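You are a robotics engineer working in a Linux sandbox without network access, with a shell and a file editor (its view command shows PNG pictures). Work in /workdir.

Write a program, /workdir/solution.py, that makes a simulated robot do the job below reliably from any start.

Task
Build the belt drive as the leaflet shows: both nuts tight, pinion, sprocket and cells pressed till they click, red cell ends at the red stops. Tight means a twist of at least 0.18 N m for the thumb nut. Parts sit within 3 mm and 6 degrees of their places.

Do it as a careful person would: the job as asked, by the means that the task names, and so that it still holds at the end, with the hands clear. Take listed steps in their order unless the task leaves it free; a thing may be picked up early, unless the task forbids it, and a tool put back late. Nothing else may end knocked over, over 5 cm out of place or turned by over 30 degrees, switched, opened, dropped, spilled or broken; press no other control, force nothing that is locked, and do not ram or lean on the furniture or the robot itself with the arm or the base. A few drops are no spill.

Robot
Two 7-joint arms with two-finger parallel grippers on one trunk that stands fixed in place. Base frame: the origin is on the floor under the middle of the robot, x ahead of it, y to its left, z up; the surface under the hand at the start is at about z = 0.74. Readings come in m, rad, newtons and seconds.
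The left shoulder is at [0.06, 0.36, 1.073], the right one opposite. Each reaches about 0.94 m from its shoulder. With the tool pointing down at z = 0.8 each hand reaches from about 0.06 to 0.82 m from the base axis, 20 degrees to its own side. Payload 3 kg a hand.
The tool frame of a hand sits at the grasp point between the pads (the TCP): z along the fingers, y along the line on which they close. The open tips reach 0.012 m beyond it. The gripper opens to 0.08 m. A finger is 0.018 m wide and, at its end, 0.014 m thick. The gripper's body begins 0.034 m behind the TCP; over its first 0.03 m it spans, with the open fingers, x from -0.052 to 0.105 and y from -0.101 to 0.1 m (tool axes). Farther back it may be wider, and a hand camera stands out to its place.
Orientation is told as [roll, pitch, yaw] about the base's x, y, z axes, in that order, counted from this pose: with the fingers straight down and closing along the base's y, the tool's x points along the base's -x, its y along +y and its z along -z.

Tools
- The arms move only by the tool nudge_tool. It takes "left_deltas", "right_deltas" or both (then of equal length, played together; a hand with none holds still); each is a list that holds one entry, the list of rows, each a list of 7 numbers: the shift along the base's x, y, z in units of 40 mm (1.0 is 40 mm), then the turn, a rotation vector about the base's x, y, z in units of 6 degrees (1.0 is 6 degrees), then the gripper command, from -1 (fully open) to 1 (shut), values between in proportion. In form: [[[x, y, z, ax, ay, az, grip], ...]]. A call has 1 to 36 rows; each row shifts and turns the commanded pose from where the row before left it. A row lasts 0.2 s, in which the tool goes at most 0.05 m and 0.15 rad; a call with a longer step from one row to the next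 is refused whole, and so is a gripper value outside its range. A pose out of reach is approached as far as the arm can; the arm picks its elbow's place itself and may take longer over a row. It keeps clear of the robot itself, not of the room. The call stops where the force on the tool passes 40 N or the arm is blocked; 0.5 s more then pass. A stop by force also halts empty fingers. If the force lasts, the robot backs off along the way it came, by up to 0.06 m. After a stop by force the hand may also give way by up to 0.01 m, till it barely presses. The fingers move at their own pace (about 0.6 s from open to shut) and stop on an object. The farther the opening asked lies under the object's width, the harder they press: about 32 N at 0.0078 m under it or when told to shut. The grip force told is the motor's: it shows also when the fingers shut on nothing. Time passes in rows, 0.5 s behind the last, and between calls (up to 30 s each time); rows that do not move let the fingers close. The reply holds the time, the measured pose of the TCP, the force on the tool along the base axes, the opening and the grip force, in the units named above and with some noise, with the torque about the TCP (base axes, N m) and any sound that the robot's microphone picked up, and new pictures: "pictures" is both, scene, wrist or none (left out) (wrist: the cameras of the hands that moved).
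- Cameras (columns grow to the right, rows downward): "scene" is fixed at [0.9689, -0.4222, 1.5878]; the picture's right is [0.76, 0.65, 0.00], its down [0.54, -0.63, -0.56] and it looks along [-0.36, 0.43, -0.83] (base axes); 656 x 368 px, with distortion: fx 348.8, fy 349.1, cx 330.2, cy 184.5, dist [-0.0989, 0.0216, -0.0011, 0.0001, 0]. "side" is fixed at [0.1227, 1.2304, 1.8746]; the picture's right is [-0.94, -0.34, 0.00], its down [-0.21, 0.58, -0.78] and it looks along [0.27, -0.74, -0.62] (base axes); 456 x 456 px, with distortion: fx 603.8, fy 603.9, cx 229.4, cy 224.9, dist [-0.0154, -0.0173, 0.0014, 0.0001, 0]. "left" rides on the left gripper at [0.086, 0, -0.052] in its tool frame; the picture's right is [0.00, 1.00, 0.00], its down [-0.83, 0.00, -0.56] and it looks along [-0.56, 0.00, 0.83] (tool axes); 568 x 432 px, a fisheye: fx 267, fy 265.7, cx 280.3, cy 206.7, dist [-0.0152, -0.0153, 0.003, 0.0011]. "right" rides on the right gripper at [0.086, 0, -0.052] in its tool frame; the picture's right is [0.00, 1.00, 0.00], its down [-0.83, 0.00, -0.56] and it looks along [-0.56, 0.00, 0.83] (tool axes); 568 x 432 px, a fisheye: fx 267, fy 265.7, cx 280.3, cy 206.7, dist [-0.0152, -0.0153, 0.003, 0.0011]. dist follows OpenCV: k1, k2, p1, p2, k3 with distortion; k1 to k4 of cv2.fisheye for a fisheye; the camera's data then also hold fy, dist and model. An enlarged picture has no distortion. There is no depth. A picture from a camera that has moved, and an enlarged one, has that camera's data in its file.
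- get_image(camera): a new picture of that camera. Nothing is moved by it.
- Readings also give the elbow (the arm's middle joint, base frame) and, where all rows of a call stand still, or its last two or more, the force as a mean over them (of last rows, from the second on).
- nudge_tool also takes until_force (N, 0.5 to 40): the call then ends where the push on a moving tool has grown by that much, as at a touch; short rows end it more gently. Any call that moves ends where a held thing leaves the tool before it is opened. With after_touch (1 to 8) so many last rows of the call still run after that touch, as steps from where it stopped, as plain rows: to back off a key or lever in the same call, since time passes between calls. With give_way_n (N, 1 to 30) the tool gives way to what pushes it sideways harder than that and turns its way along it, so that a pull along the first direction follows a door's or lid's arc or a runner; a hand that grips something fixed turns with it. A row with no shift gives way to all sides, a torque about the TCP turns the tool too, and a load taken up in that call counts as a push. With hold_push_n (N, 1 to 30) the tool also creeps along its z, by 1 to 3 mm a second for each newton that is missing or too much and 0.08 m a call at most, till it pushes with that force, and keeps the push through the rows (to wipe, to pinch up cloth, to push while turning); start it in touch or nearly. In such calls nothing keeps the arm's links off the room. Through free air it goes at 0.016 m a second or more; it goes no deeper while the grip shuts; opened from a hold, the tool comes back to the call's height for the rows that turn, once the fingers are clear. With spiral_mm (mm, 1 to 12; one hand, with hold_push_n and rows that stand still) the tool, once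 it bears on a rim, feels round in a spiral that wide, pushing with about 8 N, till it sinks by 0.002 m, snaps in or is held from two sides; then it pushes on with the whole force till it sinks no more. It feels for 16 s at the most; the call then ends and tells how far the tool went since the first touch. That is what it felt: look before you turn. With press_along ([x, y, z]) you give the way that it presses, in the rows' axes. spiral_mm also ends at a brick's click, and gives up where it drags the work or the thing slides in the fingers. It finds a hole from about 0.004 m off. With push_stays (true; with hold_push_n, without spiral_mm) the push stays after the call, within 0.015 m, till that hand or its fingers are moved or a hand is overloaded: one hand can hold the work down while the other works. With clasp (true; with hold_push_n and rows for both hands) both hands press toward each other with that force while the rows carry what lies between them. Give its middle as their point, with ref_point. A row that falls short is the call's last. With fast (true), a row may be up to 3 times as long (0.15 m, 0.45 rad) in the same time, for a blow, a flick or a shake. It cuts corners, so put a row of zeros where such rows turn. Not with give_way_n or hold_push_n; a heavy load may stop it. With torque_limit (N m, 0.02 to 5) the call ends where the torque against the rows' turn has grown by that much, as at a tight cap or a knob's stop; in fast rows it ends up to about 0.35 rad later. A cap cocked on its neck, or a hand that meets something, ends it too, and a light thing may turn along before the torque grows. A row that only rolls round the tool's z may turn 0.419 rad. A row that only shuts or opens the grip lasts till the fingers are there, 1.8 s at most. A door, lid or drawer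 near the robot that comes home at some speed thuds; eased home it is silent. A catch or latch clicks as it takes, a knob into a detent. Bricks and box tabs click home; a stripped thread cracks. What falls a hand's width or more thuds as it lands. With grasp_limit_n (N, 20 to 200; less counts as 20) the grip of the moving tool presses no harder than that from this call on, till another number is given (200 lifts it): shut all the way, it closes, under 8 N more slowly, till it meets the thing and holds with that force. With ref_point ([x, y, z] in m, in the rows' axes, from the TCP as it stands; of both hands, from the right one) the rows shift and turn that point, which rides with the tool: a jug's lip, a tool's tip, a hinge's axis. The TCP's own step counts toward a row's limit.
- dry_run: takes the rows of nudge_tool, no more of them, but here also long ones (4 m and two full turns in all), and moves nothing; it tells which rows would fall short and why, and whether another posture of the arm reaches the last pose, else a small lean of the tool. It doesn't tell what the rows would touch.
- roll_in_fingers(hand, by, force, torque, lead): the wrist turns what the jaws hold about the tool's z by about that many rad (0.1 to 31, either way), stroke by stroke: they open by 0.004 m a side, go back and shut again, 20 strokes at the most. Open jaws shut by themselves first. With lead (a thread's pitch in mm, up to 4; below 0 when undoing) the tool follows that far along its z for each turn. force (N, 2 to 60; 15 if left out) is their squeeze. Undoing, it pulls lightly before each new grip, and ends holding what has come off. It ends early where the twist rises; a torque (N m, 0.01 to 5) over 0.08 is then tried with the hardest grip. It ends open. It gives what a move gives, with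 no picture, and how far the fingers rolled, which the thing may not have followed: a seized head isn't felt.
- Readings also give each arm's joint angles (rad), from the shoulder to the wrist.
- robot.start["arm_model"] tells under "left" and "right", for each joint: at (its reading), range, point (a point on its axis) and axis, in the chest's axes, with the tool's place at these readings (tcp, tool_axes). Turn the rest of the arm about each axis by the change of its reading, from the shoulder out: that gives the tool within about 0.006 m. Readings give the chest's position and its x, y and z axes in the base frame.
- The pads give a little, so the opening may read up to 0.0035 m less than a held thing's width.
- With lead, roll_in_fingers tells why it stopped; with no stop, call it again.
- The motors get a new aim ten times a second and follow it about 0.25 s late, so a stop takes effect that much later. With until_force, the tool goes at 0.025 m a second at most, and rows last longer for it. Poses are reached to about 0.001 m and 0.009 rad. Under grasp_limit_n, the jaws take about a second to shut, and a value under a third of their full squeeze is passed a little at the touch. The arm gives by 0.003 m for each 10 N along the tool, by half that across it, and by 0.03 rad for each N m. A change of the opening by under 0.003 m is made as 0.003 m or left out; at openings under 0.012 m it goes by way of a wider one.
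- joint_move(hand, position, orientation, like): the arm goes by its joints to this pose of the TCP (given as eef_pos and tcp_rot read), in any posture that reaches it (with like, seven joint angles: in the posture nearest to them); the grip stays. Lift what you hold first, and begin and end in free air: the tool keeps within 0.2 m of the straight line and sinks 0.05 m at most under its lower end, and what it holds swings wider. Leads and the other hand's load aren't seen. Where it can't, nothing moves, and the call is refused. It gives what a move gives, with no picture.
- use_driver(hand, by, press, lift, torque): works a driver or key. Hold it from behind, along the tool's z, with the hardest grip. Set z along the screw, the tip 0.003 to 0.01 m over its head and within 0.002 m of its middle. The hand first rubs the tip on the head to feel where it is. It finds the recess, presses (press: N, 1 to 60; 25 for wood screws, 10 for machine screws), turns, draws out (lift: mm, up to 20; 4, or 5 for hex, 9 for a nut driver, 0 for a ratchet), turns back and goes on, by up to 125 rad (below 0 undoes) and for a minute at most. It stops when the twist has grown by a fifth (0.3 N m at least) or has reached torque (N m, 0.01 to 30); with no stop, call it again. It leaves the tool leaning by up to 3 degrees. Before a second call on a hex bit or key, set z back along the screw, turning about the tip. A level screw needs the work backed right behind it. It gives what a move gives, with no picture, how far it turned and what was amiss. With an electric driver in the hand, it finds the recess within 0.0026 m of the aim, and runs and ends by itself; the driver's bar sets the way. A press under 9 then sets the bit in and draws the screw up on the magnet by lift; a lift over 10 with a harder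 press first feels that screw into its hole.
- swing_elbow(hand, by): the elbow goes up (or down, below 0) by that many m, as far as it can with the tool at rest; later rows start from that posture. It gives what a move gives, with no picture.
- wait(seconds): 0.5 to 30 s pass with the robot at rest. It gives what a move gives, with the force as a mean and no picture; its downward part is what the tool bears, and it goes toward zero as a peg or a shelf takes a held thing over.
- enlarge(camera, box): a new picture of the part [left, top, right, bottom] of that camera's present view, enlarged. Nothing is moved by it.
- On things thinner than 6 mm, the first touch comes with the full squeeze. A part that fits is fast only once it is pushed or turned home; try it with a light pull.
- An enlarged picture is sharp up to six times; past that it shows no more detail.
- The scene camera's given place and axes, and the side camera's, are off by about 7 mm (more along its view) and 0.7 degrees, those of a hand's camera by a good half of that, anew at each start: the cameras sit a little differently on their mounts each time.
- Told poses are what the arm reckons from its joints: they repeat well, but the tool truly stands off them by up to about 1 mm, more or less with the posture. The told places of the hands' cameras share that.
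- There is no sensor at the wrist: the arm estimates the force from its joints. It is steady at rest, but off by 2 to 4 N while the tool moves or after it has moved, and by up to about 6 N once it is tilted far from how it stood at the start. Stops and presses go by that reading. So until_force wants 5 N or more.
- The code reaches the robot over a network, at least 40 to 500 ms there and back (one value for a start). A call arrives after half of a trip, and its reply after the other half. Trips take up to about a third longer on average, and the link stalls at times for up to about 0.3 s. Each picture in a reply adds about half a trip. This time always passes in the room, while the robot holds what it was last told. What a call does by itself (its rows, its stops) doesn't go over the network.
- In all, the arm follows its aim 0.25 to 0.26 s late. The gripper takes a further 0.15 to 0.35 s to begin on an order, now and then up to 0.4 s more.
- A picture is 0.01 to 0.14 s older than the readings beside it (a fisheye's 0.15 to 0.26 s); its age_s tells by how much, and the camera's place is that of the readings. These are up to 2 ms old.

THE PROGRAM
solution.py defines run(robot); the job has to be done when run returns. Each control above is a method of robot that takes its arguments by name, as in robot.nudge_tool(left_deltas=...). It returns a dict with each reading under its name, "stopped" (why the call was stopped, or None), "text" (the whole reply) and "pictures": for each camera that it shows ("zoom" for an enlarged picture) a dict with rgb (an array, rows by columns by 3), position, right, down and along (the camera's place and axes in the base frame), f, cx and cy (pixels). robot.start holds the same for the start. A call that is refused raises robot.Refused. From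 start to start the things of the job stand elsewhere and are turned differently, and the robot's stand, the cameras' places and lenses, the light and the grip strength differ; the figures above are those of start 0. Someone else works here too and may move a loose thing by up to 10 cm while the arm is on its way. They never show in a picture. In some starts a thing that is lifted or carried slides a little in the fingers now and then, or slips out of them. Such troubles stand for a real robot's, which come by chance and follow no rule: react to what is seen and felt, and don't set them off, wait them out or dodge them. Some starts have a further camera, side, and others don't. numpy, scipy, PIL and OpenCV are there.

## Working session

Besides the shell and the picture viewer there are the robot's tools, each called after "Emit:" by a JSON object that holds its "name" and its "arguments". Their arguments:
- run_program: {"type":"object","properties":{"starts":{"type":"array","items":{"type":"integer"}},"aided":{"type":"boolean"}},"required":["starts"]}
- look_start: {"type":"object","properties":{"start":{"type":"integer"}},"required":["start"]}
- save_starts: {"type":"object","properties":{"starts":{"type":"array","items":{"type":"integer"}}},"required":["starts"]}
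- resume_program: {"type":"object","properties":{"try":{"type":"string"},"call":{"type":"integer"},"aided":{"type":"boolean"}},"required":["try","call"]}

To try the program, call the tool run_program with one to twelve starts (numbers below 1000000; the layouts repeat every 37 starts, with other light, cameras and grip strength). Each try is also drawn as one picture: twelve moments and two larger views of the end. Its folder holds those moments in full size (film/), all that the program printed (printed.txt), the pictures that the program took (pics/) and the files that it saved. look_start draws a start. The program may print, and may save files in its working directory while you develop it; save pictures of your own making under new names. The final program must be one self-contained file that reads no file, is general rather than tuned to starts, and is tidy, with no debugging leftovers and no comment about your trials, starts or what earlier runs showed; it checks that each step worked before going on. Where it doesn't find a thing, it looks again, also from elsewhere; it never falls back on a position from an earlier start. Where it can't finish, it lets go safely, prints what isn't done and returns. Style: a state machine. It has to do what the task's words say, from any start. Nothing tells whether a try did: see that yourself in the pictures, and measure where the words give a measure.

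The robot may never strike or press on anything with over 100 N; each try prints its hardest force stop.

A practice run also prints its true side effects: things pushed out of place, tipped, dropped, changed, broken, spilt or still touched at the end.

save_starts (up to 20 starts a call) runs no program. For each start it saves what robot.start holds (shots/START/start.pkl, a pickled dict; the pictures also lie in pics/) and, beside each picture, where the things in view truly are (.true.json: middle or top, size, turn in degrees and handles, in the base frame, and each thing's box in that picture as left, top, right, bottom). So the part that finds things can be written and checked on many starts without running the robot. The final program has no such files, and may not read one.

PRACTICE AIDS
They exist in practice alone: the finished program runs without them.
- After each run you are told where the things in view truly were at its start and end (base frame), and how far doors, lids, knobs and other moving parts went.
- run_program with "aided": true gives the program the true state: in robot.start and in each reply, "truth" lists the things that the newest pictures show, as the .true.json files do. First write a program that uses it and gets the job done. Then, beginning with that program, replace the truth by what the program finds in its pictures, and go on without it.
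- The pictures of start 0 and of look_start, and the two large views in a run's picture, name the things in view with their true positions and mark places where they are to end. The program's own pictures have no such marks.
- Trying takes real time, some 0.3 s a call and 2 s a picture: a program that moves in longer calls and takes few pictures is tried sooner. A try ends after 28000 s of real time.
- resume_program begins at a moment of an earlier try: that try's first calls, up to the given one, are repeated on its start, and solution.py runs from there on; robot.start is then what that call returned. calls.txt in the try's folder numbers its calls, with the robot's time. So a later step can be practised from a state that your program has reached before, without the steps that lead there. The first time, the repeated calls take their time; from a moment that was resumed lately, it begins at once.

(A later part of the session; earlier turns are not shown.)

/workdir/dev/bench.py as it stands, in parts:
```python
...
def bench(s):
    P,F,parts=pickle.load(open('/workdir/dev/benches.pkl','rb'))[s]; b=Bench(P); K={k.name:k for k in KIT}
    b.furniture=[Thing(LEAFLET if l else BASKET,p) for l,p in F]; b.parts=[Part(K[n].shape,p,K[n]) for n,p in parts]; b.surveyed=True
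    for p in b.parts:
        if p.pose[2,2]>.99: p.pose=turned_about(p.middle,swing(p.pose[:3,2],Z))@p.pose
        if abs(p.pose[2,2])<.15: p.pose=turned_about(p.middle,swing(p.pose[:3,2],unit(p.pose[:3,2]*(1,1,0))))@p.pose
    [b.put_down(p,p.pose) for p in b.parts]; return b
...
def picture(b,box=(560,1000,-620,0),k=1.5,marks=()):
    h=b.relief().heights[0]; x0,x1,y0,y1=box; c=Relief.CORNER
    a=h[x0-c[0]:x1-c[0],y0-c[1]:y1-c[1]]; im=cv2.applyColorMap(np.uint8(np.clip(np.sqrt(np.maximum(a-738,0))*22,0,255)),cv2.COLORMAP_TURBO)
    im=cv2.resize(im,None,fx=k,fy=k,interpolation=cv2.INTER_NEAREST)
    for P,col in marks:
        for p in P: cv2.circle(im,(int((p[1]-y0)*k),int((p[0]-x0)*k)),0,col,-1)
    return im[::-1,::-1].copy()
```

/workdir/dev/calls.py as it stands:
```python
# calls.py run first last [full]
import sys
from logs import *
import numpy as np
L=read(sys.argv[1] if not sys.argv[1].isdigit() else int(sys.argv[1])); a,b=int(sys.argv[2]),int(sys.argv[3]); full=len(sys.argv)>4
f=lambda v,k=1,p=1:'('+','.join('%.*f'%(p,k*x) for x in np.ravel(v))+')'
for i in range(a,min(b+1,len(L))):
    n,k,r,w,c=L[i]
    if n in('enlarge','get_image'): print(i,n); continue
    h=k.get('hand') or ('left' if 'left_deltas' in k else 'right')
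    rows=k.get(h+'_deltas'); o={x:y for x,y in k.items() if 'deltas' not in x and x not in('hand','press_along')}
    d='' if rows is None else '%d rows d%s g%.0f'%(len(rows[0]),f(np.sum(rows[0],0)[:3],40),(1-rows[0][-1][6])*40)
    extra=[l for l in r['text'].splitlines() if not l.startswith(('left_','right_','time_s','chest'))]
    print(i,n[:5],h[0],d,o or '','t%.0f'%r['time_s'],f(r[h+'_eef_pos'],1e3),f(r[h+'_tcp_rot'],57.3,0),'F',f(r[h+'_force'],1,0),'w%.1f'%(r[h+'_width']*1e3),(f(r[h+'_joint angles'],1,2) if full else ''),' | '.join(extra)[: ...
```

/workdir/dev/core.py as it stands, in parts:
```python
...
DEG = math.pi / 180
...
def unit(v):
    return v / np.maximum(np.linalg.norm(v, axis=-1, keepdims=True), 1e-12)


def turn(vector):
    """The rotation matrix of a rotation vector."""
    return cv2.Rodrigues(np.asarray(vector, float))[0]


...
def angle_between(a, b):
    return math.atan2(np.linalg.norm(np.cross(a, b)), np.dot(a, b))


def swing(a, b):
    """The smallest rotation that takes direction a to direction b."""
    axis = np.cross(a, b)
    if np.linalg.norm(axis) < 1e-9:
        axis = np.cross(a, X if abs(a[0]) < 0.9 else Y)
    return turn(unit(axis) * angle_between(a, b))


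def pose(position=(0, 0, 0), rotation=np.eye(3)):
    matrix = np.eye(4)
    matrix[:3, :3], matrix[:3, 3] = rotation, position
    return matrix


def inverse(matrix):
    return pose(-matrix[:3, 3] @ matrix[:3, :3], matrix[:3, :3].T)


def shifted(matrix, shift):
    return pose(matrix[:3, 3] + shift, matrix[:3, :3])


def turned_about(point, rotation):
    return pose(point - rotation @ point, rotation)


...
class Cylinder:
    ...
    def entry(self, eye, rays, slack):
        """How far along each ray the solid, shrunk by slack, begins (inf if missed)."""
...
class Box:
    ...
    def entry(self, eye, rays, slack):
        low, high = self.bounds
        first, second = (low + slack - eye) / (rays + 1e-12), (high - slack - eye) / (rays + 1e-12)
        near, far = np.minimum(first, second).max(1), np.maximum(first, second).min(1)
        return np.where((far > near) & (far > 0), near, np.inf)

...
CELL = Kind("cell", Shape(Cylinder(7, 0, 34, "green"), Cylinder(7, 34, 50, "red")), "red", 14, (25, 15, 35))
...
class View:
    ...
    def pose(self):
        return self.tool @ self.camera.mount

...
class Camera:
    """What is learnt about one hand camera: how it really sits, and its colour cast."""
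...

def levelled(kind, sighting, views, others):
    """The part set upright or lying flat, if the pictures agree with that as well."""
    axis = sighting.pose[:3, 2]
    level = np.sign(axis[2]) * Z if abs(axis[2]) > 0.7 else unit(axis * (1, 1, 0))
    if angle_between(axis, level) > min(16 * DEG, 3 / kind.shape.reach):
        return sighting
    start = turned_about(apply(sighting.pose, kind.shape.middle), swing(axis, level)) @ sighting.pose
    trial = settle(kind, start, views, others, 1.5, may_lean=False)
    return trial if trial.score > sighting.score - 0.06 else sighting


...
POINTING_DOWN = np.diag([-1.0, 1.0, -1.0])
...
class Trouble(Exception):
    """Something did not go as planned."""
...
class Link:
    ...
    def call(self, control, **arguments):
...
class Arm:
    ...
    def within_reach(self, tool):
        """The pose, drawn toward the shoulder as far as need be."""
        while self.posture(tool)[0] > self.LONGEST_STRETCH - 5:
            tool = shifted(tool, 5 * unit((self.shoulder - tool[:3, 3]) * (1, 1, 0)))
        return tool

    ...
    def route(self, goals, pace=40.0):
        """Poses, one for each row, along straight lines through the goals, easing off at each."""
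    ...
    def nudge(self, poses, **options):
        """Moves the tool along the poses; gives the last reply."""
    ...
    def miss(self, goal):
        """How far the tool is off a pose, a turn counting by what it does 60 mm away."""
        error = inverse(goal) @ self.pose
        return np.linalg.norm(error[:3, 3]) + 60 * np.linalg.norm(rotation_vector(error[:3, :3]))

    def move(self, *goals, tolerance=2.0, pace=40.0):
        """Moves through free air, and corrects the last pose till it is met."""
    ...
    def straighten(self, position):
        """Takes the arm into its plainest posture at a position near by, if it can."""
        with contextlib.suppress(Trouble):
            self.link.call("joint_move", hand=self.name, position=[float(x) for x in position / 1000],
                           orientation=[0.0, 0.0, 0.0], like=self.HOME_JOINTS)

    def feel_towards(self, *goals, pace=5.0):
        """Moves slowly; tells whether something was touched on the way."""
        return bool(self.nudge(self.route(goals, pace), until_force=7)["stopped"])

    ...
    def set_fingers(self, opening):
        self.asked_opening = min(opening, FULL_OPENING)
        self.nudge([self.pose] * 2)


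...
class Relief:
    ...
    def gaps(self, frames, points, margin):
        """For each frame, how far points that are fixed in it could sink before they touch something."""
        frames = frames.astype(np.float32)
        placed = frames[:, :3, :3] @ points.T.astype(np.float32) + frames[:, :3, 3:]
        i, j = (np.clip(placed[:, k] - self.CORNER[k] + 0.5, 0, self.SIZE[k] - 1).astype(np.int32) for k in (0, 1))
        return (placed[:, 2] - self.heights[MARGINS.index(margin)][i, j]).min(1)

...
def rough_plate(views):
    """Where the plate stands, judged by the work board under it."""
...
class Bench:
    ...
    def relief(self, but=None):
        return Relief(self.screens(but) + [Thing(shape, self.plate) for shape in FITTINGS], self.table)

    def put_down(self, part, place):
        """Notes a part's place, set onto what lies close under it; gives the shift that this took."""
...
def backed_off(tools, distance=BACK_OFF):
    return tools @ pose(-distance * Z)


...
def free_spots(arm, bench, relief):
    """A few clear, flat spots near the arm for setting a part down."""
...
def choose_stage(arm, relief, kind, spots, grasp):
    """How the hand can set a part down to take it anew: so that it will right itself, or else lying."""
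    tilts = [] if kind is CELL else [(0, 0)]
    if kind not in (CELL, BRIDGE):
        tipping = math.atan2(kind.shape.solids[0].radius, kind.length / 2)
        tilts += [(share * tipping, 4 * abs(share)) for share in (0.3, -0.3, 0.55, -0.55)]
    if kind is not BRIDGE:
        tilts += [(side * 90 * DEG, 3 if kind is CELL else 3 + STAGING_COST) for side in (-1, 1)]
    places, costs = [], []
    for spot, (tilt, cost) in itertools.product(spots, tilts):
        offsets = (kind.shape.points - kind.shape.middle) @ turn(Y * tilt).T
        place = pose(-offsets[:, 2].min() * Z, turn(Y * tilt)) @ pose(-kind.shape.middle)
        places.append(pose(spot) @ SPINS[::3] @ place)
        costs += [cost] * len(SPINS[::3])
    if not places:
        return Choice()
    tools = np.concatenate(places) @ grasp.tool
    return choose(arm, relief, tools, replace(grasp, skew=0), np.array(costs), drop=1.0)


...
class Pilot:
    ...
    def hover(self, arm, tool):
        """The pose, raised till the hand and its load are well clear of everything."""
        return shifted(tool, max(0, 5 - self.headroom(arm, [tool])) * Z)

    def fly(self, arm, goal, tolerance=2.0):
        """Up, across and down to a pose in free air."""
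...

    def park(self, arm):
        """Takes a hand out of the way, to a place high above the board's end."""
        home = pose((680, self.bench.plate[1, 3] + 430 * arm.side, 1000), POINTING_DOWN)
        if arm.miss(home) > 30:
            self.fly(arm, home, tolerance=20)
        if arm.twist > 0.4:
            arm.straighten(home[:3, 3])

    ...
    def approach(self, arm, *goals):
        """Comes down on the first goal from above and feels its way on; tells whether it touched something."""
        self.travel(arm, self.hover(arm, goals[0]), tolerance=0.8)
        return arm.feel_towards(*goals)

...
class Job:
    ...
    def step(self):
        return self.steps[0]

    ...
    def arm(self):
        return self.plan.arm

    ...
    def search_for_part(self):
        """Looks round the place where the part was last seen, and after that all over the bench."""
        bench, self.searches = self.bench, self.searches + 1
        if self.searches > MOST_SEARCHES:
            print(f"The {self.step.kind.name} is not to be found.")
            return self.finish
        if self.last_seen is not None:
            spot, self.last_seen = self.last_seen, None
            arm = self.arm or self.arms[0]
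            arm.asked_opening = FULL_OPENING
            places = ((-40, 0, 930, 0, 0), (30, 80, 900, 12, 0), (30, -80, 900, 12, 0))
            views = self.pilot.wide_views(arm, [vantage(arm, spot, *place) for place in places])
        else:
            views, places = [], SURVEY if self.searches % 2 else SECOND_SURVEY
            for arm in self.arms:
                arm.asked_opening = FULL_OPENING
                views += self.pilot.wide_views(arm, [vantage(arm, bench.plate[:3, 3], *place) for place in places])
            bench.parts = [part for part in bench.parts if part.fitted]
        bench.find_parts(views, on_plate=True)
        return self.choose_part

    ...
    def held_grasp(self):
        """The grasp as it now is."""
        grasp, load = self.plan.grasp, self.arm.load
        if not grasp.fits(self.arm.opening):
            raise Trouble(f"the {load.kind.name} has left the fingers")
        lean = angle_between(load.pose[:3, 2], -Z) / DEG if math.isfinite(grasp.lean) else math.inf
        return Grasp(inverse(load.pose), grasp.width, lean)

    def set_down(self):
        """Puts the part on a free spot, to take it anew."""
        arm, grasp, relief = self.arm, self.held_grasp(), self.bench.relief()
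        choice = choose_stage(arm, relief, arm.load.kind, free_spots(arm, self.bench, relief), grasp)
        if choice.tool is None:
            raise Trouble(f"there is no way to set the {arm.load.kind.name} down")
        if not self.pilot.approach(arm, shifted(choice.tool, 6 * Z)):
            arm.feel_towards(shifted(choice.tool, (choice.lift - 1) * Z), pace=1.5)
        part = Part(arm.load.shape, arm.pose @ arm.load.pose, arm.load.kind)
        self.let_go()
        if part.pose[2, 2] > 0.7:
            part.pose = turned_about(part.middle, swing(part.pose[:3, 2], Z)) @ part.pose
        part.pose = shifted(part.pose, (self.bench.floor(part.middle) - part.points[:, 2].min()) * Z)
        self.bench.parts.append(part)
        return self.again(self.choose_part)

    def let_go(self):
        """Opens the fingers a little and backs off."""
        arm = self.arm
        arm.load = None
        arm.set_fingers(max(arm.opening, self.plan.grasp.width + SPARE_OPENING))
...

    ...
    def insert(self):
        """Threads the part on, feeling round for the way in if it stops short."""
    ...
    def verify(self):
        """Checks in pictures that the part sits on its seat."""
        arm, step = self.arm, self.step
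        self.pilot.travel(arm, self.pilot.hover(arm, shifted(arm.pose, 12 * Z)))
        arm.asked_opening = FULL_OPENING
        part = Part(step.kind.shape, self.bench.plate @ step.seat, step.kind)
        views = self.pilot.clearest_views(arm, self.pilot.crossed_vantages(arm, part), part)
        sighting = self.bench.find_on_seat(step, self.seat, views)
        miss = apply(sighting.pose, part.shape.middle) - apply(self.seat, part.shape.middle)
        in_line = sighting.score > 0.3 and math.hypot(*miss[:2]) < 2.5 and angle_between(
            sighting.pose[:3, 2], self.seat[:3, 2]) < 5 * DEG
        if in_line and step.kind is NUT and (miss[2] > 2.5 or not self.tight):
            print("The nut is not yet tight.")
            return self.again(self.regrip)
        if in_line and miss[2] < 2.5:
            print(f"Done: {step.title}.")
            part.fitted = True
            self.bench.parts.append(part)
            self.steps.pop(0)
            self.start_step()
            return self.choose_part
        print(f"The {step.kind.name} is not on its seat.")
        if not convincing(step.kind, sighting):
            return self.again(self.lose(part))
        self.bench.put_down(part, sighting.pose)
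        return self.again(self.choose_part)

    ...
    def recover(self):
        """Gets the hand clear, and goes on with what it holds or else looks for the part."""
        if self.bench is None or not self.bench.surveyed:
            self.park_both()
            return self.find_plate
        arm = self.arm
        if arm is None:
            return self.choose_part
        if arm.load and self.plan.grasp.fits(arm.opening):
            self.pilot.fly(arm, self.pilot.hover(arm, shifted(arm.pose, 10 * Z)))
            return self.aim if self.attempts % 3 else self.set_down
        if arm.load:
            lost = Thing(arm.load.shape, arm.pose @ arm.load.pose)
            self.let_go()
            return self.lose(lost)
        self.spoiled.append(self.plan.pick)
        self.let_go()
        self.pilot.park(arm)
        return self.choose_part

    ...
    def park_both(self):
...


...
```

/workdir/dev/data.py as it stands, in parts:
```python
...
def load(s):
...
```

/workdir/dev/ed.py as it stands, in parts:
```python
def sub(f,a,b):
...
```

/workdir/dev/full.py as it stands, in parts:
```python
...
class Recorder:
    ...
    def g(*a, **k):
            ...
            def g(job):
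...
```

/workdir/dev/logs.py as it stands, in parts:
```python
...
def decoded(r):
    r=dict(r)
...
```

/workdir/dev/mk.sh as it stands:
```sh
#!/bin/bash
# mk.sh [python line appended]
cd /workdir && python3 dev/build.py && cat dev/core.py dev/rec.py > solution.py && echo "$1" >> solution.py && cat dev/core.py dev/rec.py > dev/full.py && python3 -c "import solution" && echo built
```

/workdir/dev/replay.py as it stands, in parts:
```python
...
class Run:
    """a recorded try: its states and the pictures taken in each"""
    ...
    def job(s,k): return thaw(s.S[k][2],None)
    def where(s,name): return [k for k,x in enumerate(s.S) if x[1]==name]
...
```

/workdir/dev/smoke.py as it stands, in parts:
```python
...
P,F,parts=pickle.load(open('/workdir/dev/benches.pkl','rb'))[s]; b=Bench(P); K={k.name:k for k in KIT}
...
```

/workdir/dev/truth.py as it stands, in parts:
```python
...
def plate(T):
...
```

```bash
cd /workdir/dev; cat ed.py bench.py t_push.py; cat smoke.py | head -60
```

```text
def sub(f,a,b):
    f='/workdir/src/'+f; import glob; f=glob.glob(f+'*')[0]
    s=open(f).read(); assert s.count(a)==1,(f,a,s.count(a)); open(f,'w').write(s.replace(a,b))
from replay import *
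def bench(s):
    P,F,parts=pickle.load(open('/workdir/dev/benches.pkl','rb'))[s]; b=Bench(P); K={k.name:k for k in KIT}
    b.furniture=[Thing(LEAFLET if l else BASKET,p) for l,p in F]; b.parts=[Part(K[n].shape,p,K[n]) for n,p in parts]; b.surveyed=True
    for p in b.parts:
        if p.pose[2,2]>.99: p.pose=turned_about(p.middle,swing(p.pose[:3,2],Z))@p.pose
        if abs(p.pose[2,2])<.15: p.pose=turned_about(p.middle,swing(p.pose[:3,2],unit(p.pose[:3,2]*(1,1,0))))@p.pose
    [b.put_down(p,p.pose) for p in b.parts]; return b
def arms():
    R=Run('018_start2'); j=R.job(R.where('survey')[0]); return j.arms
def picture(b,box=(560,1000,-620,0),k=1.5,marks=()):
    h=b.relief().heights[0]; x0,x1,y0,y1=box; c=Relief.CORNER
    a=h[x0-c[0]:x1-c[0],y0-c[1]:y1-c[1]]; im=cv2.applyColorMap(np.uint8(np.clip(np.sqrt(np.maximum(a-738,0))*22,0,255)),cv2.COLORMAP_TURBO)
    im=cv2.resize(im,None,fx=k,fy=k,interpolation=cv2.INTER_NEAREST)
    for P,col in marks:
        for p in P: cv2.circle(im,(int((p[1]-y0)*k),int((p[0]-x0)*k)),0,col,-1)
    return im[::-1,::-1].copy()
from bench import *
A=arms(); ims=[]
for s in map(int,sys.argv[1:]):
    b=bench(s)
    for st in STEPS:
        parts=[p for p in b.parts if p.kind is st.kind and not p.fitted]
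        if st.kind in (MOTOR,PINION,BRIDGE,SPROCKET): 
            parts[0].pose=b.plate@st.seat; parts[0].fitted=True; continue
        for rnd in range(4):
            t0=time.process_time(); pl=plan_for(A,b,parts,st,[]); p=pl.part
            if pl.cost>19 or rnd:
                msg='%2d %-11s %s axis %s cost %.1f'%(s,st.kind.name,F_(apply(inverse(b.plate),p.middle).round()).replace('.0',''),F_(p.pose[:3,2]),pl.cost)
                if pl.arm: msg+=' %s lean %.0f skew %.0f z%s y%s st %.0f %s'%(pl.arm.name[0],pl.grasp.lean,pl.grasp.skew/DEG,F_(pl.pick[:3,2]),F_(pl.pick[:3,1]),pl.arm.posture(pl.pick)[0],'' if pl.push is None else "PUSH%d"%pl.grasp.width+F_(pl.push))
                print(msg,'%.0fs'%(time.process_time()-t0),flush=True)
            if pl.push is None: break
            py=int(b.plate[1,3]); fp=apply(pl.pick,finger_points(pl.grasp.width)); fp=fp[finger_points(pl.grasp.width)[:,2]>10]
            im=picture(b,(700,980,py-440,py-160),1.6,[(apply(pl.pick,BODY_POINTS[BODY_POINTS[:,2]>-60]),(0,0,0)),(fp,(255,255,255)),(fp+pl.push,(255,0,255))]); cv2.putText(im,str(s),(5,25),0,.8,(255,255,255),2); ims.append(im)
            T=shifted(p.pose,pl.push-5*unit(pl.push)); p.pose=shifted(T,-max(0,b.relief(but=p).gaps(T[None],p.shape.points,1)[0])*Z)
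        p.pose=b.plate@st.seat; p.fitted=True
while len(ims)%4: ims.append(ims[0]*0)
if ims: cv2.imwrite('/tmp/push%s.png'%sys.argv[1],np.vstack([np.hstack(ims[i:i+4]) for i in range(0,len(ims),4)]))
import sys,os; os.makedirs('/tmp/smoke',exist_ok=True)
from logs import *
import full; from full import *
from full import _f
s=int(sys.argv[1]); L=read('018_start2') if len(sys.argv)<3 else read(sys.argv[2])
class Sim:
    Refused=KeyError
    def __init__(s):
        s.start=decoded(L[0][2]); s.r=dict(s.start); s.job=None; s.t=0; s.minclear=[]
        s.pic={h:decoded(next(r for n,k,r,*_ in L if n=='get_image' and k['camera']==h))['pictures'][h] for h in('left','right')}
        s.zoom=decoded(next(r for n,k,r,*_ in L if n=='enlarge'))['pictures']['zoom']
    def rep(s,**k): s.r['time_s']=s.t; return {**s.r,'stopped':None,'text':'','pictures':{},**k}
    def get_image(s,camera): return s.rep(pictures={camera:s.pic[camera]})
    def enlarge(s,camera,box): return s.rep(pictures={'zoom':s.zoom})
    def roll_in_fingers(s,hand,**k):
        s.r[hand+'_eef_pos']=np.array(s.r[hand+'_eef_pos'])-(0,0,.0055); return s.rep(text="fingers rolled: 40\nstopped: torque asked for")
    def joint_move(s,**k): return s.rep()
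    def nudge_tool(s,**k):
        for h,a in zip(('left','right'),s.job.arms):
            if h+'_deltas' in k:
                rows=np.array(k[h+'_deltas'][0]); assert 1<=len(rows)<=36; s.t+=.2*len(rows)+.8
                for r in rows:
                    assert np.linalg.norm(r[:3])*40<=50 and np.linalg.norm(r[3:6])*6*DEG<=.15 and abs(r[6])<=1,r
                    s.r[h+'_eef_pos']=np.array(s.r[h+'_eef_pos'])+r[:3]*.04
                    s.r[h+'_tcp_rot']=(Rotation.from_rotvec(r[3:6]*6*DEG)*Rotation.from_euler('xyz',s.r[h+'_tcp_rot'])).as_euler('xyz')
                    T=pose(s.r[h+'_eef_pos']*1e3,Rotation.from_euler('xyz',s.r[h+'_tcp_rot']).as_matrix()@POINTING_DOWN); st,be,ro=a.posture(T)
                    if st>718 or abs(ro)>163*DEG: print('!!! reach',_f(T[:3,3]),int(st),int(ro/DEG))
                j=list(s.r[h+'_joint angles']); j[6]=ro+a.roll_middle; s.r[h+'_joint angles']=j
                s.r[h+'_width']=(1-r[6])*.04 if r[6]<1 else s.job.plan.grasp.width/1e3-.001
        return s.rep(text='heard: snap' if k.get('hold_push_n',0)>15 else '')
def fake(owner,name,f):
    real=owner[name] if isinstance(owner,dict) else getattr(owner,name)
    def g(*a,**k):
        if not done.get(name): real(*a,**k); done[name]=1
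        return f(*a,**k)
    owner.__setitem__(name,g) if isinstance(owner,dict) else setattr(owner,name,g)
done={}
Job.lose=lambda j,p:j.again(j.choose_part)
fake(Bench,'find_again',lambda b,p,v:Sighting(p.pose,.9)); fake(Bench,'find_on_seat',lambda b,st,seat,v:Sighting(seat,.9)); fake(Bench,'measure_seat',lambda b,st,v:b.plate@st.seat)
fake(vars(full),'find_in_hand',lambda k,e,*a:Sighting(e,.9))
os.chdir('/tmp/smoke'); sim=Sim(); rec=Recorder(sim); rec.put=lambda *a:0; instrument(); job=sim.job=Job(rec)
P,F,parts=pickle.load(open('/workdir/dev/benches.pkl','rb'))[s]; b=Bench(P); K={k.name:k for k in KIT}
b.furniture=[Thing(LEAFLET if l else BASKET,p) for l,p in F]; b.parts=[Part(K[n].shape,p,K[n]) for n,p in parts]; b.surveyed=True
for p in b.parts:
    if p.pose[2,2]>.99: p.pose=turned_about(p.middle,swing(p.pose[:3,2],Z))@p.pose
[b.put_down(p,p.pose) for p in b.parts]; job.bench=b; job.pilot=Pilot(job.arms,b); job.run(job.choose_part); print(sim.t,rec.n,time.process_time())
```

```bash
cd /workdir/dev; cp -r ../src /tmp/src_023; python3 - <<'E'
from ed import sub
# 1. colour cast from the gripper
sub('30_camera','''    board_colour: np.ndarray = field(default_factory=lambda: np.array([78.0, 86.0, 74.0]))
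''','''    board_colour: np.ndarray


def guess_board_colour(picture):
    """The work board's colour in a camera, judged by the white gripper at the foot of its picture."""
    white = np.median(np.asarray(picture["rgb"])[-32:-7, 200:370], axis=(0, 1)) + 6
    return white / white[1] * (79, 92, 91) - 6
''')
sub('00_head','import dataclass, field, replace','import dataclass, replace')
sub('50_arm','Camera(inverse(self.pose) @ told)','Camera(inverse(self.pose) @ told, guess_board_colour(self.picture))')
# 2. seat height, still pictures
sub('55_bench','(1.5, 1.5, 1.5, 0, 0, 0.006)','(1.5, 1.5, 0, 0, 0, 0.006)')
sub('50_arm','''        """An enlarged picture of some points and a border round them."""
''','''        """An enlarged picture of some points and a border round them, once the arm has come to rest."""
        self.link.call("wait", seconds=0.5)
''')
sub('20_kit','rest=5.5','rest=6')
sub('50_arm','''    def push_down(self''','''    def lift(self, height):
        """Rises slowly; tells whether nothing held the hand back."""
        return not (self.feel_towards(shifted(self.pose, height * Z)) and self.feel_towards(shifted(self.pose, 4 * Z)))

    def push_down(self''')
# 4. stuck joints
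sub('50_arm','''def attitude_of(''','''class OutOfReach(Trouble):
    """The arm's joints did not let it get to a pose."""


def attitude_of(''')
sub('50_arm','raise Trouble(f"the {self.name} arm did not reach','raise OutOfReach(f"the {self.name} arm did not reach')
sub('65_pilot','''                self.park(other)
        self.fly(arm, goal, tolerance)
''','''                self.park(other)
        self.fly(arm, goal, tolerance)
''')
E
grep -n "wait" ../runs/023_start1*/calls.txt | head -3; python3 - <<'E'
import sys; sys.path.insert(0,'/workdir/dev')
import os; os.chdir('/workdir/dev')
os.system("python3 calls.py 023_start164 1 2000 | grep -n -i 'stopp\|spiral' | cut -c1-250")
E
grep -n -B12 -A12 "does not go on" ../runs/023_start164/spy.txt | head -60
```

```text
126:126 nudge r 1 rows d(0.0,0.0,0.0) g0  t227 (481.8,-135.4,753.5) (0,10,45) F (2,0,-1) w13.1  right joints allow a turn about the tool's z of: [2.967, -4.014] | stops so far: 1, the hardest at 40 N | stopped in row 1 (right hand): the force on the 
143:143 nudge r 4 rows d(-0.0,-1.4,-4.0) g0 {'until_force': 7} t246 (616.0,84.3,785.4) (-15,10,87) F (1,3,3) w13.1  right joints allow a turn about the tool's z of: [3.316, -3.316] | stops so far: 1, the hardest at 40 N | stopped in row 4 (right hand
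306:306 nudge l 10 rows d(0.0,0.0,-9.0) g0 {'until_force': 7} t513 (690.4,46.3,854.1) (0,-60,-127) F (1,-1,1) w11.0  left joints allow a turn about the tool's z of: [1.92, -4.363] | stops so far: 1, the hardest at 40 N | stopped in row 10 (left hand)
307:307 nudge l 5 rows d(0.0,0.0,0.0) g0 {'hold_push_n': 10, 'spiral_mm': 3} t519 (689.1,44.0,826.2) (-1,-59,-125) F (0,-2,1) w11.0  left joints allow a turn about the tool's z of: [1.92, -4.363] | the left tool went since the first touch: [-0.0013, 
517:517 nudge l 10 rows d(-0.2,0.2,-8.6) g0 {'until_force': 7} t829 (685.5,130.9,854.0) (-0,-0,-8) F (-1,0,0) w24.2  left joints allow a turn about the tool's z of: [4.363, -2.269] | stops so far: 1, the hardest at 40 N | stopped in row 6 (left hand)
518:518 nudge l 5 rows d(0.0,0.0,0.0) g0 {'hold_push_n': 10, 'spiral_mm': 3} t833 (682.7,131.2,846.7) (0,-0,-8) F (-1,0,2) w24.2  left joints allow a turn about the tool's z of: [4.363, -2.269] | the left tool went since the first touch: [-0.0032, 0.
535:535 nudge l 10 rows d(-0.1,-0.0,-9.3) g0 {'until_force': 7} t848 (684.2,131.7,853.1) (0,-0,-7) F (-0,-1,0) w24.2  left joints allow a turn about the tool's z of: [4.363, -2.269] | stops so far: 1, the hardest at 40 N | stopped in row 6 (left hand
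536:536 nudge l 5 rows d(0.0,0.0,0.0) g0 {'hold_push_n': 10, 'spiral_mm': 3} t850 (683.5,131.7,846.2) (0,-1,-7) F (-1,-1,3) w24.0  left joints allow a turn about the tool's z of: [4.363, -2.269] | the left tool went since the first touch: [-0.0009, 0
552:552 nudge l 12 rows d(-111.1,71.9,-81.6) g0  t864 (583.1,201.6,870.5) (-1,1,-0) F (1,-1,0) w0.0  left joints allow a turn about the tool's z of: [4.538, -1.92] | stops so far: 1, the hardest at 40 N | stopped in row 7 (left hand): the held thing 
601:601 roll_ l  {'by': 15, 'lead': 1.0, 'torque': 0.27} t951 (683.3,131.2,841.8) (0,0,-53) F (-1,1,1) w0.0  stops so far: 1, the hardest at 40 N | fingers rolled: 1.571 | strokes: 2 | stopped: the grip shut on nothing
195-[495] choose_part t799
196-      plan left cost 1.0 lean 0 skew 0 tilt 2 st 659
197-[495] inspect t799
198-      seen thumb nut 0.89 at (137.3,192.6,-3.2) tilt 0.0 moved (-0.6,1.2,1.1)
199-      plan left cost 0.0 lean 0 skew 0 tilt 0 st 665
200-[499] pick_up t808
201-[504] aim t816
202-      in hand 0.91 (0.1,0.6,0.1) rot(-0.0,-0.0,0.0)
203-      seat (1.5,0.5,-2.3) rot(0.0,0.0,0.2)
204-[510] insert t820
205-      touch, off by (0.3,0.0,8.2)
206-      push 10 {'spiral_mm': 3} z 846.7 clicks 3 stopped in row 5 (left hand): it sank and bears again, or is held from two sides; the commanded pose is now the measured one
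207:Trouble in 'insert': the thumb nut does not go on.
208-[518] recover t833
209-[519] aim t834
210-      in hand 0.92 (0.1,-0.0,0.1) rot(-0.0,-0.0,0.0)
211-      seat (0.6,1.0,-3.4) rot(0.0,0.0,0.6)
212-[525] insert t837
213-      touch, off by (-0.2,0.3,8.3)
214-      push 10 {'spiral_mm': 3} z 846.2 clicks 3 stopped in row 5 (left hand): it sank and bears again, or is held from two sides; the commanded pose is now the measured one
215:Trouble in 'insert': the thumb nut does not go on.
216-[536] recover t850
217-[540] aim t854
218-      in hand 0.64 (-5.5,0.2,9.5) rot(-0.6,-2.2,-0.0)
219-[551] set_down t861
220-Trouble in 'set_down': the left arm was stopped: stopped in row 7 (left hand): the held thing left the tool; the commanded pose is now the measured one.
221-[552] recover t864
222-[554] search_for_part t866
223-      missing []
224-[560] choose_part t872
225-      plan left cost 1.0 lean 0 skew 0 tilt 2 st 562
226-[560] inspect t872
227-      seen thumb nut 0.05 at (54.6,220.9,8.4) tilt 112.1 moved (10.8,8.2,12.6)<stdin>:3: SyntaxWarning: invalid escape sequence '\|'
```

```bash
cd /workdir/dev; python3 calls.py 023_start164 515 541 | cut -c1-130; python3 calls.py 023_start164 596 604 | cut -c1-130
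```

```text
515 nudge l 2 rows d(0.6,-0.0,-0.6) g0  t826 (685.1,131.1,855.0) (0,0,-7) F (-1,0,-0) w24.2  left joints allow a turn about the to
516 nudge l 1 rows d(0.1,-0.2,-0.2) g0  t827 (685.4,130.7,854.4) (-0,-0,-8) F (-1,0,-1) w24.2  left joints allow a turn about the 
517 nudge l 10 rows d(-0.2,0.2,-8.6) g0 {'until_force': 7} t829 (685.5,130.9,854.0) (-0,-0,-8) F (-1,0,0) w24.2  left joints allow
518 nudge l 5 rows d(0.0,0.0,0.0) g0 {'hold_push_n': 10, 'spiral_mm': 3} t833 (682.7,131.2,846.7) (0,-0,-8) F (-1,0,2) w24.2  left
519 nudge l 3 rows d(0.0,0.0,11.4) g0  t834 (682.7,131.3,858.5) (0,-0,-8) F (-1,1,-1) w24.2  left joints allow a turn about the to
520 nudge l 4 rows d(-6.2,-55.4,26.5) g0  t836 (676.6,75.9,884.0) (0,-0,-8) F (-0,-0,-2) w24.2  left joints allow a turn about the
521 enlarge
522 enlarge
523 nudge l 4 rows d(7.1,54.5,-19.0) g0  t837 (684.0,130.3,865.6) (-0,0,-8) F (-1,0,0) w24.2  left joints allow a turn about the t
524 enlarge
525 enlarge
526 nudge l 2 rows d(0.4,1.1,-7.4) g0  t839 (684.1,131.7,857.8) (0,-0,-7) F (-0,1,1) w24.2  left joints allow a turn about the too
527 nudge l 1 rows d(0.3,-0.3,0.4) g0  t840 (685.2,131.2,858.1) (-0,0,-7) F (0,1,0) w24.2  left joints allow a turn about the tool
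528 nudge l 1 rows d(-0.8,0.2,0.1) g0  t841 (683.6,131.3,858.6) (0,-0,-7) F (0,0,0) w24.2  left joints allow a turn about the tool
529 nudge l 1 rows d(0.8,0.1,-0.4) g0  t842 (684.3,130.8,858.4) (-0,0,-7) F (0,-0,0) w24.2  left joints allow a turn about the too
530 nudge l 3 rows d(0.1,0.6,-4.6) g0 {'until_force': 7} t843 (684.2,132.2,854.1) (0,-0,-7) F (-0,-0,1) w24.2  left joints allow a
531 nudge l 2 rows d(0.2,-0.8,-0.3) g0  t844 (684.8,131.1,854.1) (-0,0,-7) F (0,0,1) w24.2  left joints allow a turn about the too
532 nudge l 1 rows d(-0.4,0.3,-0.3) g0  t844 (684.7,131.0,854.1) (0,-0,-7) F (-0,0,2) w24.2  left joints allow a turn about the to
533 nudge l 1 rows d(-0.3,0.4,-0.3) g0  t845 (684.6,131.4,854.0) (-0,0,-7) F (-1,-1,4) w24.2  left joints allow a turn about the t
534 nudge l 1 rows d(-0.2,-0.0,-0.2) g0  t846 (684.5,131.4,854.1) (-0,-0,-7) F (-0,-1,3) w24.2  left joints allow a turn about the
535 nudge l 10 rows d(-0.1,-0.0,-9.3) g0 {'until_force': 7} t848 (684.2,131.7,853.1) (0,-0,-7) F (-0,-1,0) w24.2  left joints allo
536 nudge l 5 rows d(0.0,0.0,0.0) g0 {'hold_push_n': 10, 'spiral_mm': 3} t850 (683.5,131.7,846.2) (0,-1,-7) F (-1,-1,3) w24.0  lef
537 nudge l 3 rows d(0.0,0.0,12.0) g0  t851 (682.3,130.1,852.4) (0,-0,-7) F (-1,-6,-12) w24.0  left joints allow a turn about the 
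538 nudge l 2 rows d(1.2,1.6,5.8) g0  t852 (684.3,133.0,860.1) (0,-0,-7) F (-3,-3,-9) w24.0  left joints allow a turn about the to
539 nudge l 1 rows d(-0.8,-1.3,-1.9) g0  t853 (684.6,133.2,859.8) (-0,-1,-7) F (-1,1,-8) w24.0  left joints allow a turn about the
540 nudge l 1 rows d(-1.1,-1.5,-1.6) g0  t854 (684.5,133.0,860.0) (0,-1,-7) F (1,3,-6) w24.0  left joints allow a turn about the t
541 nudge l 4 rows d(-7.9,-57.1,25.2) g0  t855 (677.7,79.5,886.4) (0,0,-7) F (-2,13,1) w24.3  left joints allow a turn about the t
596 nudge l 2 rows d(-0.3,0.3,1.0) g0  t925 (683.1,131.3,857.6) (0,0,-142) F (1,-0,-1) w23.7  left joints allow a turn about the t
597 nudge l 1 rows d(-0.2,-0.2,-0.3) g0  t926 (682.3,131.0,857.5) (-0,0,-143) F (1,-0,-1) w23.7  left joints allow a turn about th
598 nudge l 1 rows d(0.6,0.1,-0.2) g0  t926 (683.4,130.7,857.2) (0,-0,-142) F (0,-1,-0) w23.7  left joints allow a turn about the 
599 nudge l 10 rows d(-0.5,0.4,-8.9) g0 {'until_force': 7} t929 (682.8,131.7,848.7) (0,-0,-142) F (1,-0,0) w23.7  left joints allo
600 nudge l 4 rows d(0.1,-0.6,-3.6) g0 {'until_force': 7} t930 (682.6,131.2,844.7) (-0,0,-143) F (0,0,-1) w23.7  left joints allow
601 roll_ l  {'by': 15, 'lead': 1.0, 'torque': 0.27} t951 (683.3,131.2,841.8) (0,0,-53) F (-1,1,1) w0.0  stops so far: 1, the hard
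602 get_image
603 nudge l 1 rows d(0.0,0.0,0.0) g33  t952 (683.3,131.2,841.8) (0,0,-53) F (-1,1,1) w33.0  left joints allow a turn about the too
604 nudge l 5 rows d(-0.1,-0.1,20.0) g33  t954 (683.2,130.9,861.5) (0,0,-53) F (0,-1,-0) w33.0  left joints allow a turn about the
```

```bash
cd /workdir/dev; python3 - <<'E'
from ed import sub
# arm_error dropped
sub('70_job','''        self.arm_error, self.was_level = np.zeros(3), True
        self.seat, self.target, self.lift = None, None, 0.0
''','''        self.was_level, self.seat, self.target, self.lift = True, None, None, 0.0
''')
sub('70_job','''        self.arm_error, self.searches = -self.bench.put_down(part, sighting.pose), 0
''','''        self.bench.put_down(part, sighting.pose)
        self.searches = 0
''')
sub('70_job','''        arm, part, start = self.arm, self.plan.part, shifted(self.plan.pick, self.arm_error)
        self.spoiled.append(self.plan.pick)
''','''        arm, part, start = self.arm, self.plan.part, self.plan.pick
        self.spoiled.append(start)
''')
sub('70_job','''        arm, part, grasp = self.arm, self.plan.part, self.plan.grasp
        pick = shifted(self.plan.pick, self.arm_error)
        arm.set_fingers(grasp.opening)
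        if self.pilot.approach(arm, backed_off(pick), pick) and arm.miss(pick) > 2.5:
            raise Trouble(f"the hand touched something on its way to the {part.kind.name}")
        if arm.miss(pick) > 0.8:
            arm.move(pick, tolerance=0.8, pace=5)
''','''        arm, part, grasp, pick = self.arm, self.plan.part, self.plan.grasp, self.plan.pick
        arm.set_fingers(grasp.opening)
        touched = self.pilot.approach(arm, backed_off(pick), pick)
        if touched and arm.miss(pick) > 3:
            raise Trouble(f"the hand touched something on its way to the {part.kind.name}")
        if not touched and arm.miss(pick) > 0.8:
            arm.feel_towards(pick)
''')
sub('70_job','''        if arm.feel_towards(shifted(arm.pose, 12 * Z)) and arm.feel_towards(shifted(arm.pose, 5 * Z)):
''','''        if not arm.lift(12):
''')
sub('55_bench','''set onto what lies close under it; gives the shift that this took."""''','''set onto what lies close under it."""''')
sub('55_bench','''        shift = -min(gaps[abs(gaps) < 4.5], default=0.0) * Z
        part.pose = shifted(place, shift)
        if part not in self.parts:
            self.parts.append(part)
        return shift
''','''        part.pose = shifted(place, -min(gaps[abs(gaps) < 4.5], default=0.0) * Z)
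        if part not in self.parts:
            self.parts.append(part)
''')
# insert
sub('70_job','''        if arm.pose[2, 3] > goal[2, 3] + 2.5 and not self.clicked:
            raise''','''        if arm.pose[2, 3] > goal[2, 3] + 4 and not self.clicked and arm.lift(entry[2, 3] - arm.pose[2, 3] + 3):
            raise''')
# set_down fallback
sub('70_job','''        choice = choose_stage(arm, relief, arm.load.kind, free_spots(arm, self.bench, relief), grasp)
        if choice.tool is None:
            raise Trouble(f"there is no way to set the {arm.load.kind.name} down")
''','''        spots = free_spots(arm, self.bench, relief)
        for drop in (1, 4, 10):
            choice = choose_stage(arm, relief, arm.load.kind, spots, grasp, drop)
            if choice.tool is not None:
                break
        else:
            raise Trouble(f"there is no way to set the {arm.load.kind.name} down")
''')
sub('60_plan','def choose_stage(arm, relief, kind, spots, grasp):','def choose_stage(arm, relief, kind, spots, grasp, drop=1.0):')
sub('60_plan','np.array(costs), drop=1.0)','np.array(costs), drop)')
E
cat > /tmp/t157.py <<'E'
from replay import *
R=Run('023_start157'); k=R.where('set_down')[1]; j=R.job(k); arm=j.arm; g=j.held_grasp(); rel=j.bench.relief(); sp=free_spots(arm,j.bench,rel)
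print(g.lean,g.tool.round(2),sp)
for d in (1,4,10,20):
    c=choose_stage(arm,rel,CELL,sp,g,d); print(d,c.cost,c.lift,None if c.tool is None else T_(c.tool))
E
./mk.sh; cp /tmp/t157.py t157.py; python3 t157.py
```

```text
built
130.78620718257662 [[  0.65  -0.     0.76 -17.17]
 [ -0.     1.     0.    -0.6 ]
 [ -0.76  -0.     0.65  23.57]
 [  0.     0.     0.     1.  ]] [array([ 477.97, -255.76,  740.  ]), array([ 478.11, -155.76,  740.  ]), array([ 418.02, -215.68,  740.  ])]
1 inf 0.0 None
4 inf 0.0 None
10 inf 0.0 None
20 inf 0.0 None
```

```bash
cd /workdir/dev; python3 - <<'E'
from ed import sub
sub('70_job','''        for drop in (1, 4, 10):
            choice = choose_stage(arm, relief, arm.load.kind, spots, grasp, drop)
''','''        for slant in (0, 15, -15, 35, -35):
            choice = choose_stage(arm, relief, arm.load.kind, spots, grasp, slant * DEG)
''')
sub('60_plan','''def choose_stage(arm, relief, kind, spots, grasp, drop=1.0):
    """How the hand can set a part down to take it anew: so that it will right itself, or else lying."""
''','''def choose_stage(arm, relief, kind, spots, grasp, slant=0.0):
    """How the hand can set a part down to take it anew: so that it will right itself, or else lying.

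    With a slant, one side of the part comes down first.
    """
''')
sub('60_plan','''        offsets = (kind.shape.points - kind.shape.middle) @ turn(Y * tilt).T
        place = pose(-offsets[:, 2].min() * Z, turn(Y * tilt)) @ pose(-kind.shape.middle)
''','''        attitude = turn(Y * (tilt + slant))
        offsets = (kind.shape.points - kind.shape.middle) @ attitude.T
        place = pose(-offsets[:, 2].min() * Z, attitude) @ pose(-kind.shape.middle)
''')
sub('60_plan','np.array(costs), drop)','np.array(costs), drop=4.0 if slant else 1.0)')
sub('70_job','''        if part.pose[2, 2] > 0.7:
            part.pose = turned_about(part.middle, swing(part.pose[:3, 2], Z)) @ part.pose
''','''        part.pose = turned_about(part.middle, swing(part.pose[:3, 2], level_axis(part.pose))) @ part.pose
''')
sub('45_search','''def levelled(kind''','''def level_axis(place):
    """The upright or level direction that is nearest to a part's axis."""
    axis = place[:3, 2]
    return np.sign(axis[2]) * Z if abs(axis[2]) > 0.7 else unit(axis * (1, 1, 0))


def levelled(kind''')
sub('45_search','''    axis = sighting.pose[:3, 2]
    level = np.sign(axis[2]) * Z if abs(axis[2]) > 0.7 else unit(axis * (1, 1, 0))
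''','''    axis, level = sighting.pose[:3, 2], level_axis(sighting.pose)
''')
# unwinding
sub('65_pilot','''    def park(self, arm):
        """Takes a hand out of the way, to a place high above the board's end."""
        home = pose((680, self.bench.plate[1, 3] + 430 * arm.side, 1000), POINTING_DOWN)
        if arm.miss(home) > 30:
            self.fly(arm, home, tolerance=20)
''','''    def reach(self, arm, goal, tolerance):
        """Flies to a pose; an arm whose joints get to their ends on the way is lifted and straightened first."""
        try:
            self.fly(arm, goal, tolerance)
        except OutOfReach:
            for _ in range(4):
                arm.nudge(arm.route([shifted(arm.pose, max(0, self.bench.plate[2, 3] + 230 - arm.pose[2, 3]) * Z)], pace=20))
            if arm.pose[2, 3] > self.bench.plate[2, 3] + 170:
                arm.straighten(arm.within_reach(pose(arm.pose[:3, 3], POINTING_DOWN))[:3, 3])
            self.fly(arm, goal, tolerance)

    def park(self, arm):
        """Takes a hand out of the way, to a place high above the board's end."""
        home = pose((680, self.bench.plate[1, 3] + 430 * arm.side, 1000), POINTING_DOWN)
        if arm.miss(home) > 30:
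            self.reach(arm, home, tolerance=20)
''')
sub('65_pilot','''                self.park(other)
        self.fly(arm, goal, tolerance)
''','''                self.park(other)
        self.reach(arm, goal, tolerance)
''')
# verify / recover / finish
sub('70_job','''        in_line = sighting.score > 0.3 and math.hypot(*miss[:2]) < 2.5 and angle_between(
            sighting.pose[:3, 2], self.seat[:3, 2]) < 5 * DEG
''','''        in_line = (sighting.score > (0.18 if step.kind.colour == "white" else 0.3) and math.hypot(*miss[:2]) < 2.5
                   and angle_between(sighting.pose[:3, 2], self.seat[:3, 2]) < 5 * DEG)
''')
sub('70_job','''        if self.last_seen is not None:
            spot''','''        if self.searches == 3 and self.seat is not None:
            return self.verify
        if self.last_seen is not None:
            spot''')
sub('70_job','''            self.pilot.fly(arm, self.pilot.hover(arm, shifted(arm.pose, 10 * Z)))
            return self.aim if self.attempts % 3 else self.set_down
''','''            if arm.lift(self.pilot.hover(arm, shifted(arm.pose, 10 * Z))[2, 3] - arm.pose[2, 3]):
                return self.aim if self.attempts % 3 else self.set_down
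            if self.seat is not None:
                self.let_go()
                return self.verify
''')
sub('70_job','''            with contextlib.suppress(Trouble):
                self.set_down()
        self.park_both()
''','''            with contextlib.suppress(Trouble):
                self.set_down()
        if self.arm and self.arm.load:
            self.arm.feel_towards(shifted(self.arm.pose, (self.bench.table - self.arm.pose[2, 3]) * Z))
            self.let_go()
        self.park_both()
''')
E
./mk.sh; sed -i 's/for d in (1,4,10,20)/for d in (0,15,-15,35,-35)/; s/sp,g,d)/sp,g,d*DEG)/' t157.py; python3 t157.py
sed -i 's/    def joint_move(s,\*\*k): return s.rep()/    def joint_move(s,**k): return s.rep()\n    def wait(s,**k): s.t+=.5; return s.rep()/' smoke.py; python3 smoke.py 9 | tail -5
cat > t_cast.py <<'E'
from replay import *
import glob
for d in sorted(glob.glob('/workdir/runs/02[0-3]_*')):
    try: R=Run(d.split('/')[-1]); k=R.where('find_plate')[0]
    except Exception as e: continue
    job=R.job(k)
    for a,(n,kw,r,*_) in zip(job.arms,R.L[1:3]): a.camera.board_colour=guess_board_colour(decoded(r)['pictures'][a.name])
    job,views=R.views(k,job); P=rough_plate(views[:2]); P1=[rough_plate([v]) for v in views[:2]]
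    print(R.name,None if P is None else F_(P[:3,3]),[p is not None for p in P1],flush=True)
E
python3 t_cast.py
```

```text
built
130.78620718257662 [[  0.65  -0.     0.76 -17.17]
 [ -0.     1.     0.    -0.6 ]
 [ -0.76  -0.     0.65  23.57]
 [  0.     0.     0.     1.  ]] [array([ 477.97, -255.76,  740.  ]), array([ 478.11, -155.76,  740.  ]), array([ 418.02, -215.68,  740.  ])]
0 inf 0.0 None
15 3.7581099743490465 0.0 154.21324690643613
-15 inf 0.0 None
35 3.114256377568145 0.0 174.21179551946616
-35 inf 0.0 None
      seated? 0.90 (0.0,0.0,0.0) rot(0.0,0.0,0.0)
Done: press the sprocket on.
[598] choose_part t823
[598] finish t823
825.9999999999997 599 90.465214474
020_start114 (658.0,-12.0,761.0) [True, True]
020_start117 (648.0,-6.0,761.0) [True, True]
020_start118 (656.0,-62.0,761.0) [True, True]
020_start121 (654.8,-57.2,761.0) [True, True]
020_start122 (656.0,44.0,761.0) [True, True]
020_start123 (658.0,91.5,761.0) [True, True]
020_start124 (654.0,44.0,761.0) [True, True]
020_start125 (652.1,-59.4,761.0) [True, True]
020_start129 (658.0,44.0,761.0) [True, True]
020_start131 (650.0,-60.0,761.0) [True, True]
020_start132 (654.0,94.0,761.0) [True, True]
020_start133 (658.0,42.0,761.0) [True, True]
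021_start136 (650.0,44.0,761.0) [True, True]
021_start137 (658.0,44.0,761.0) [True, True]
021_start138 (660.0,48.0,761.0) [True, True]
021_start140 (702.0,98.0,761.0) [True, True]
021_start142 (656.1,50.2,761.0) [True, True]
021_start144 (654.0,45.8,761.0) [True, True]
021_start145 (656.0,-6.0,761.0) [True, True]
021_start147 (652.0,46.0,761.0) [True, True]
022_start117 (650.0,-6.0,761.0) [True, True]
022_start121 (656.0,-58.0,761.0) [True, True]
022_start136 (650.0,44.0,761.0) [True, True]
022_start137 (654.0,44.0,761.0) [True, True]
023_start148 (658.0,44.0,761.0) [True, True]
023_start149 (656.9,46.6,761.0) [True, True]
023_start157 (660.0,-54.0,761.0) [True, True]
023_start160 (662.0,88.0,761.0) [True, True]
023_start164 (654.0,46.0,761.0) [True, True]
023_start170 (654.0,46.0,761.0) [True, True]
023_start172 (655.9,-55.8,761.0) [True, True]
023_start175 (658.0,42.0,761.0) [True, True]
023_start177 (706.0,90.0,761.0) [True, True]
023_start179 (660.1,48.3,761.0) [True, True]
023_start181 (656.0,42.0,761.0) [True, True]
023_start184 (658.6,43.8,761.0) [True, True]
```

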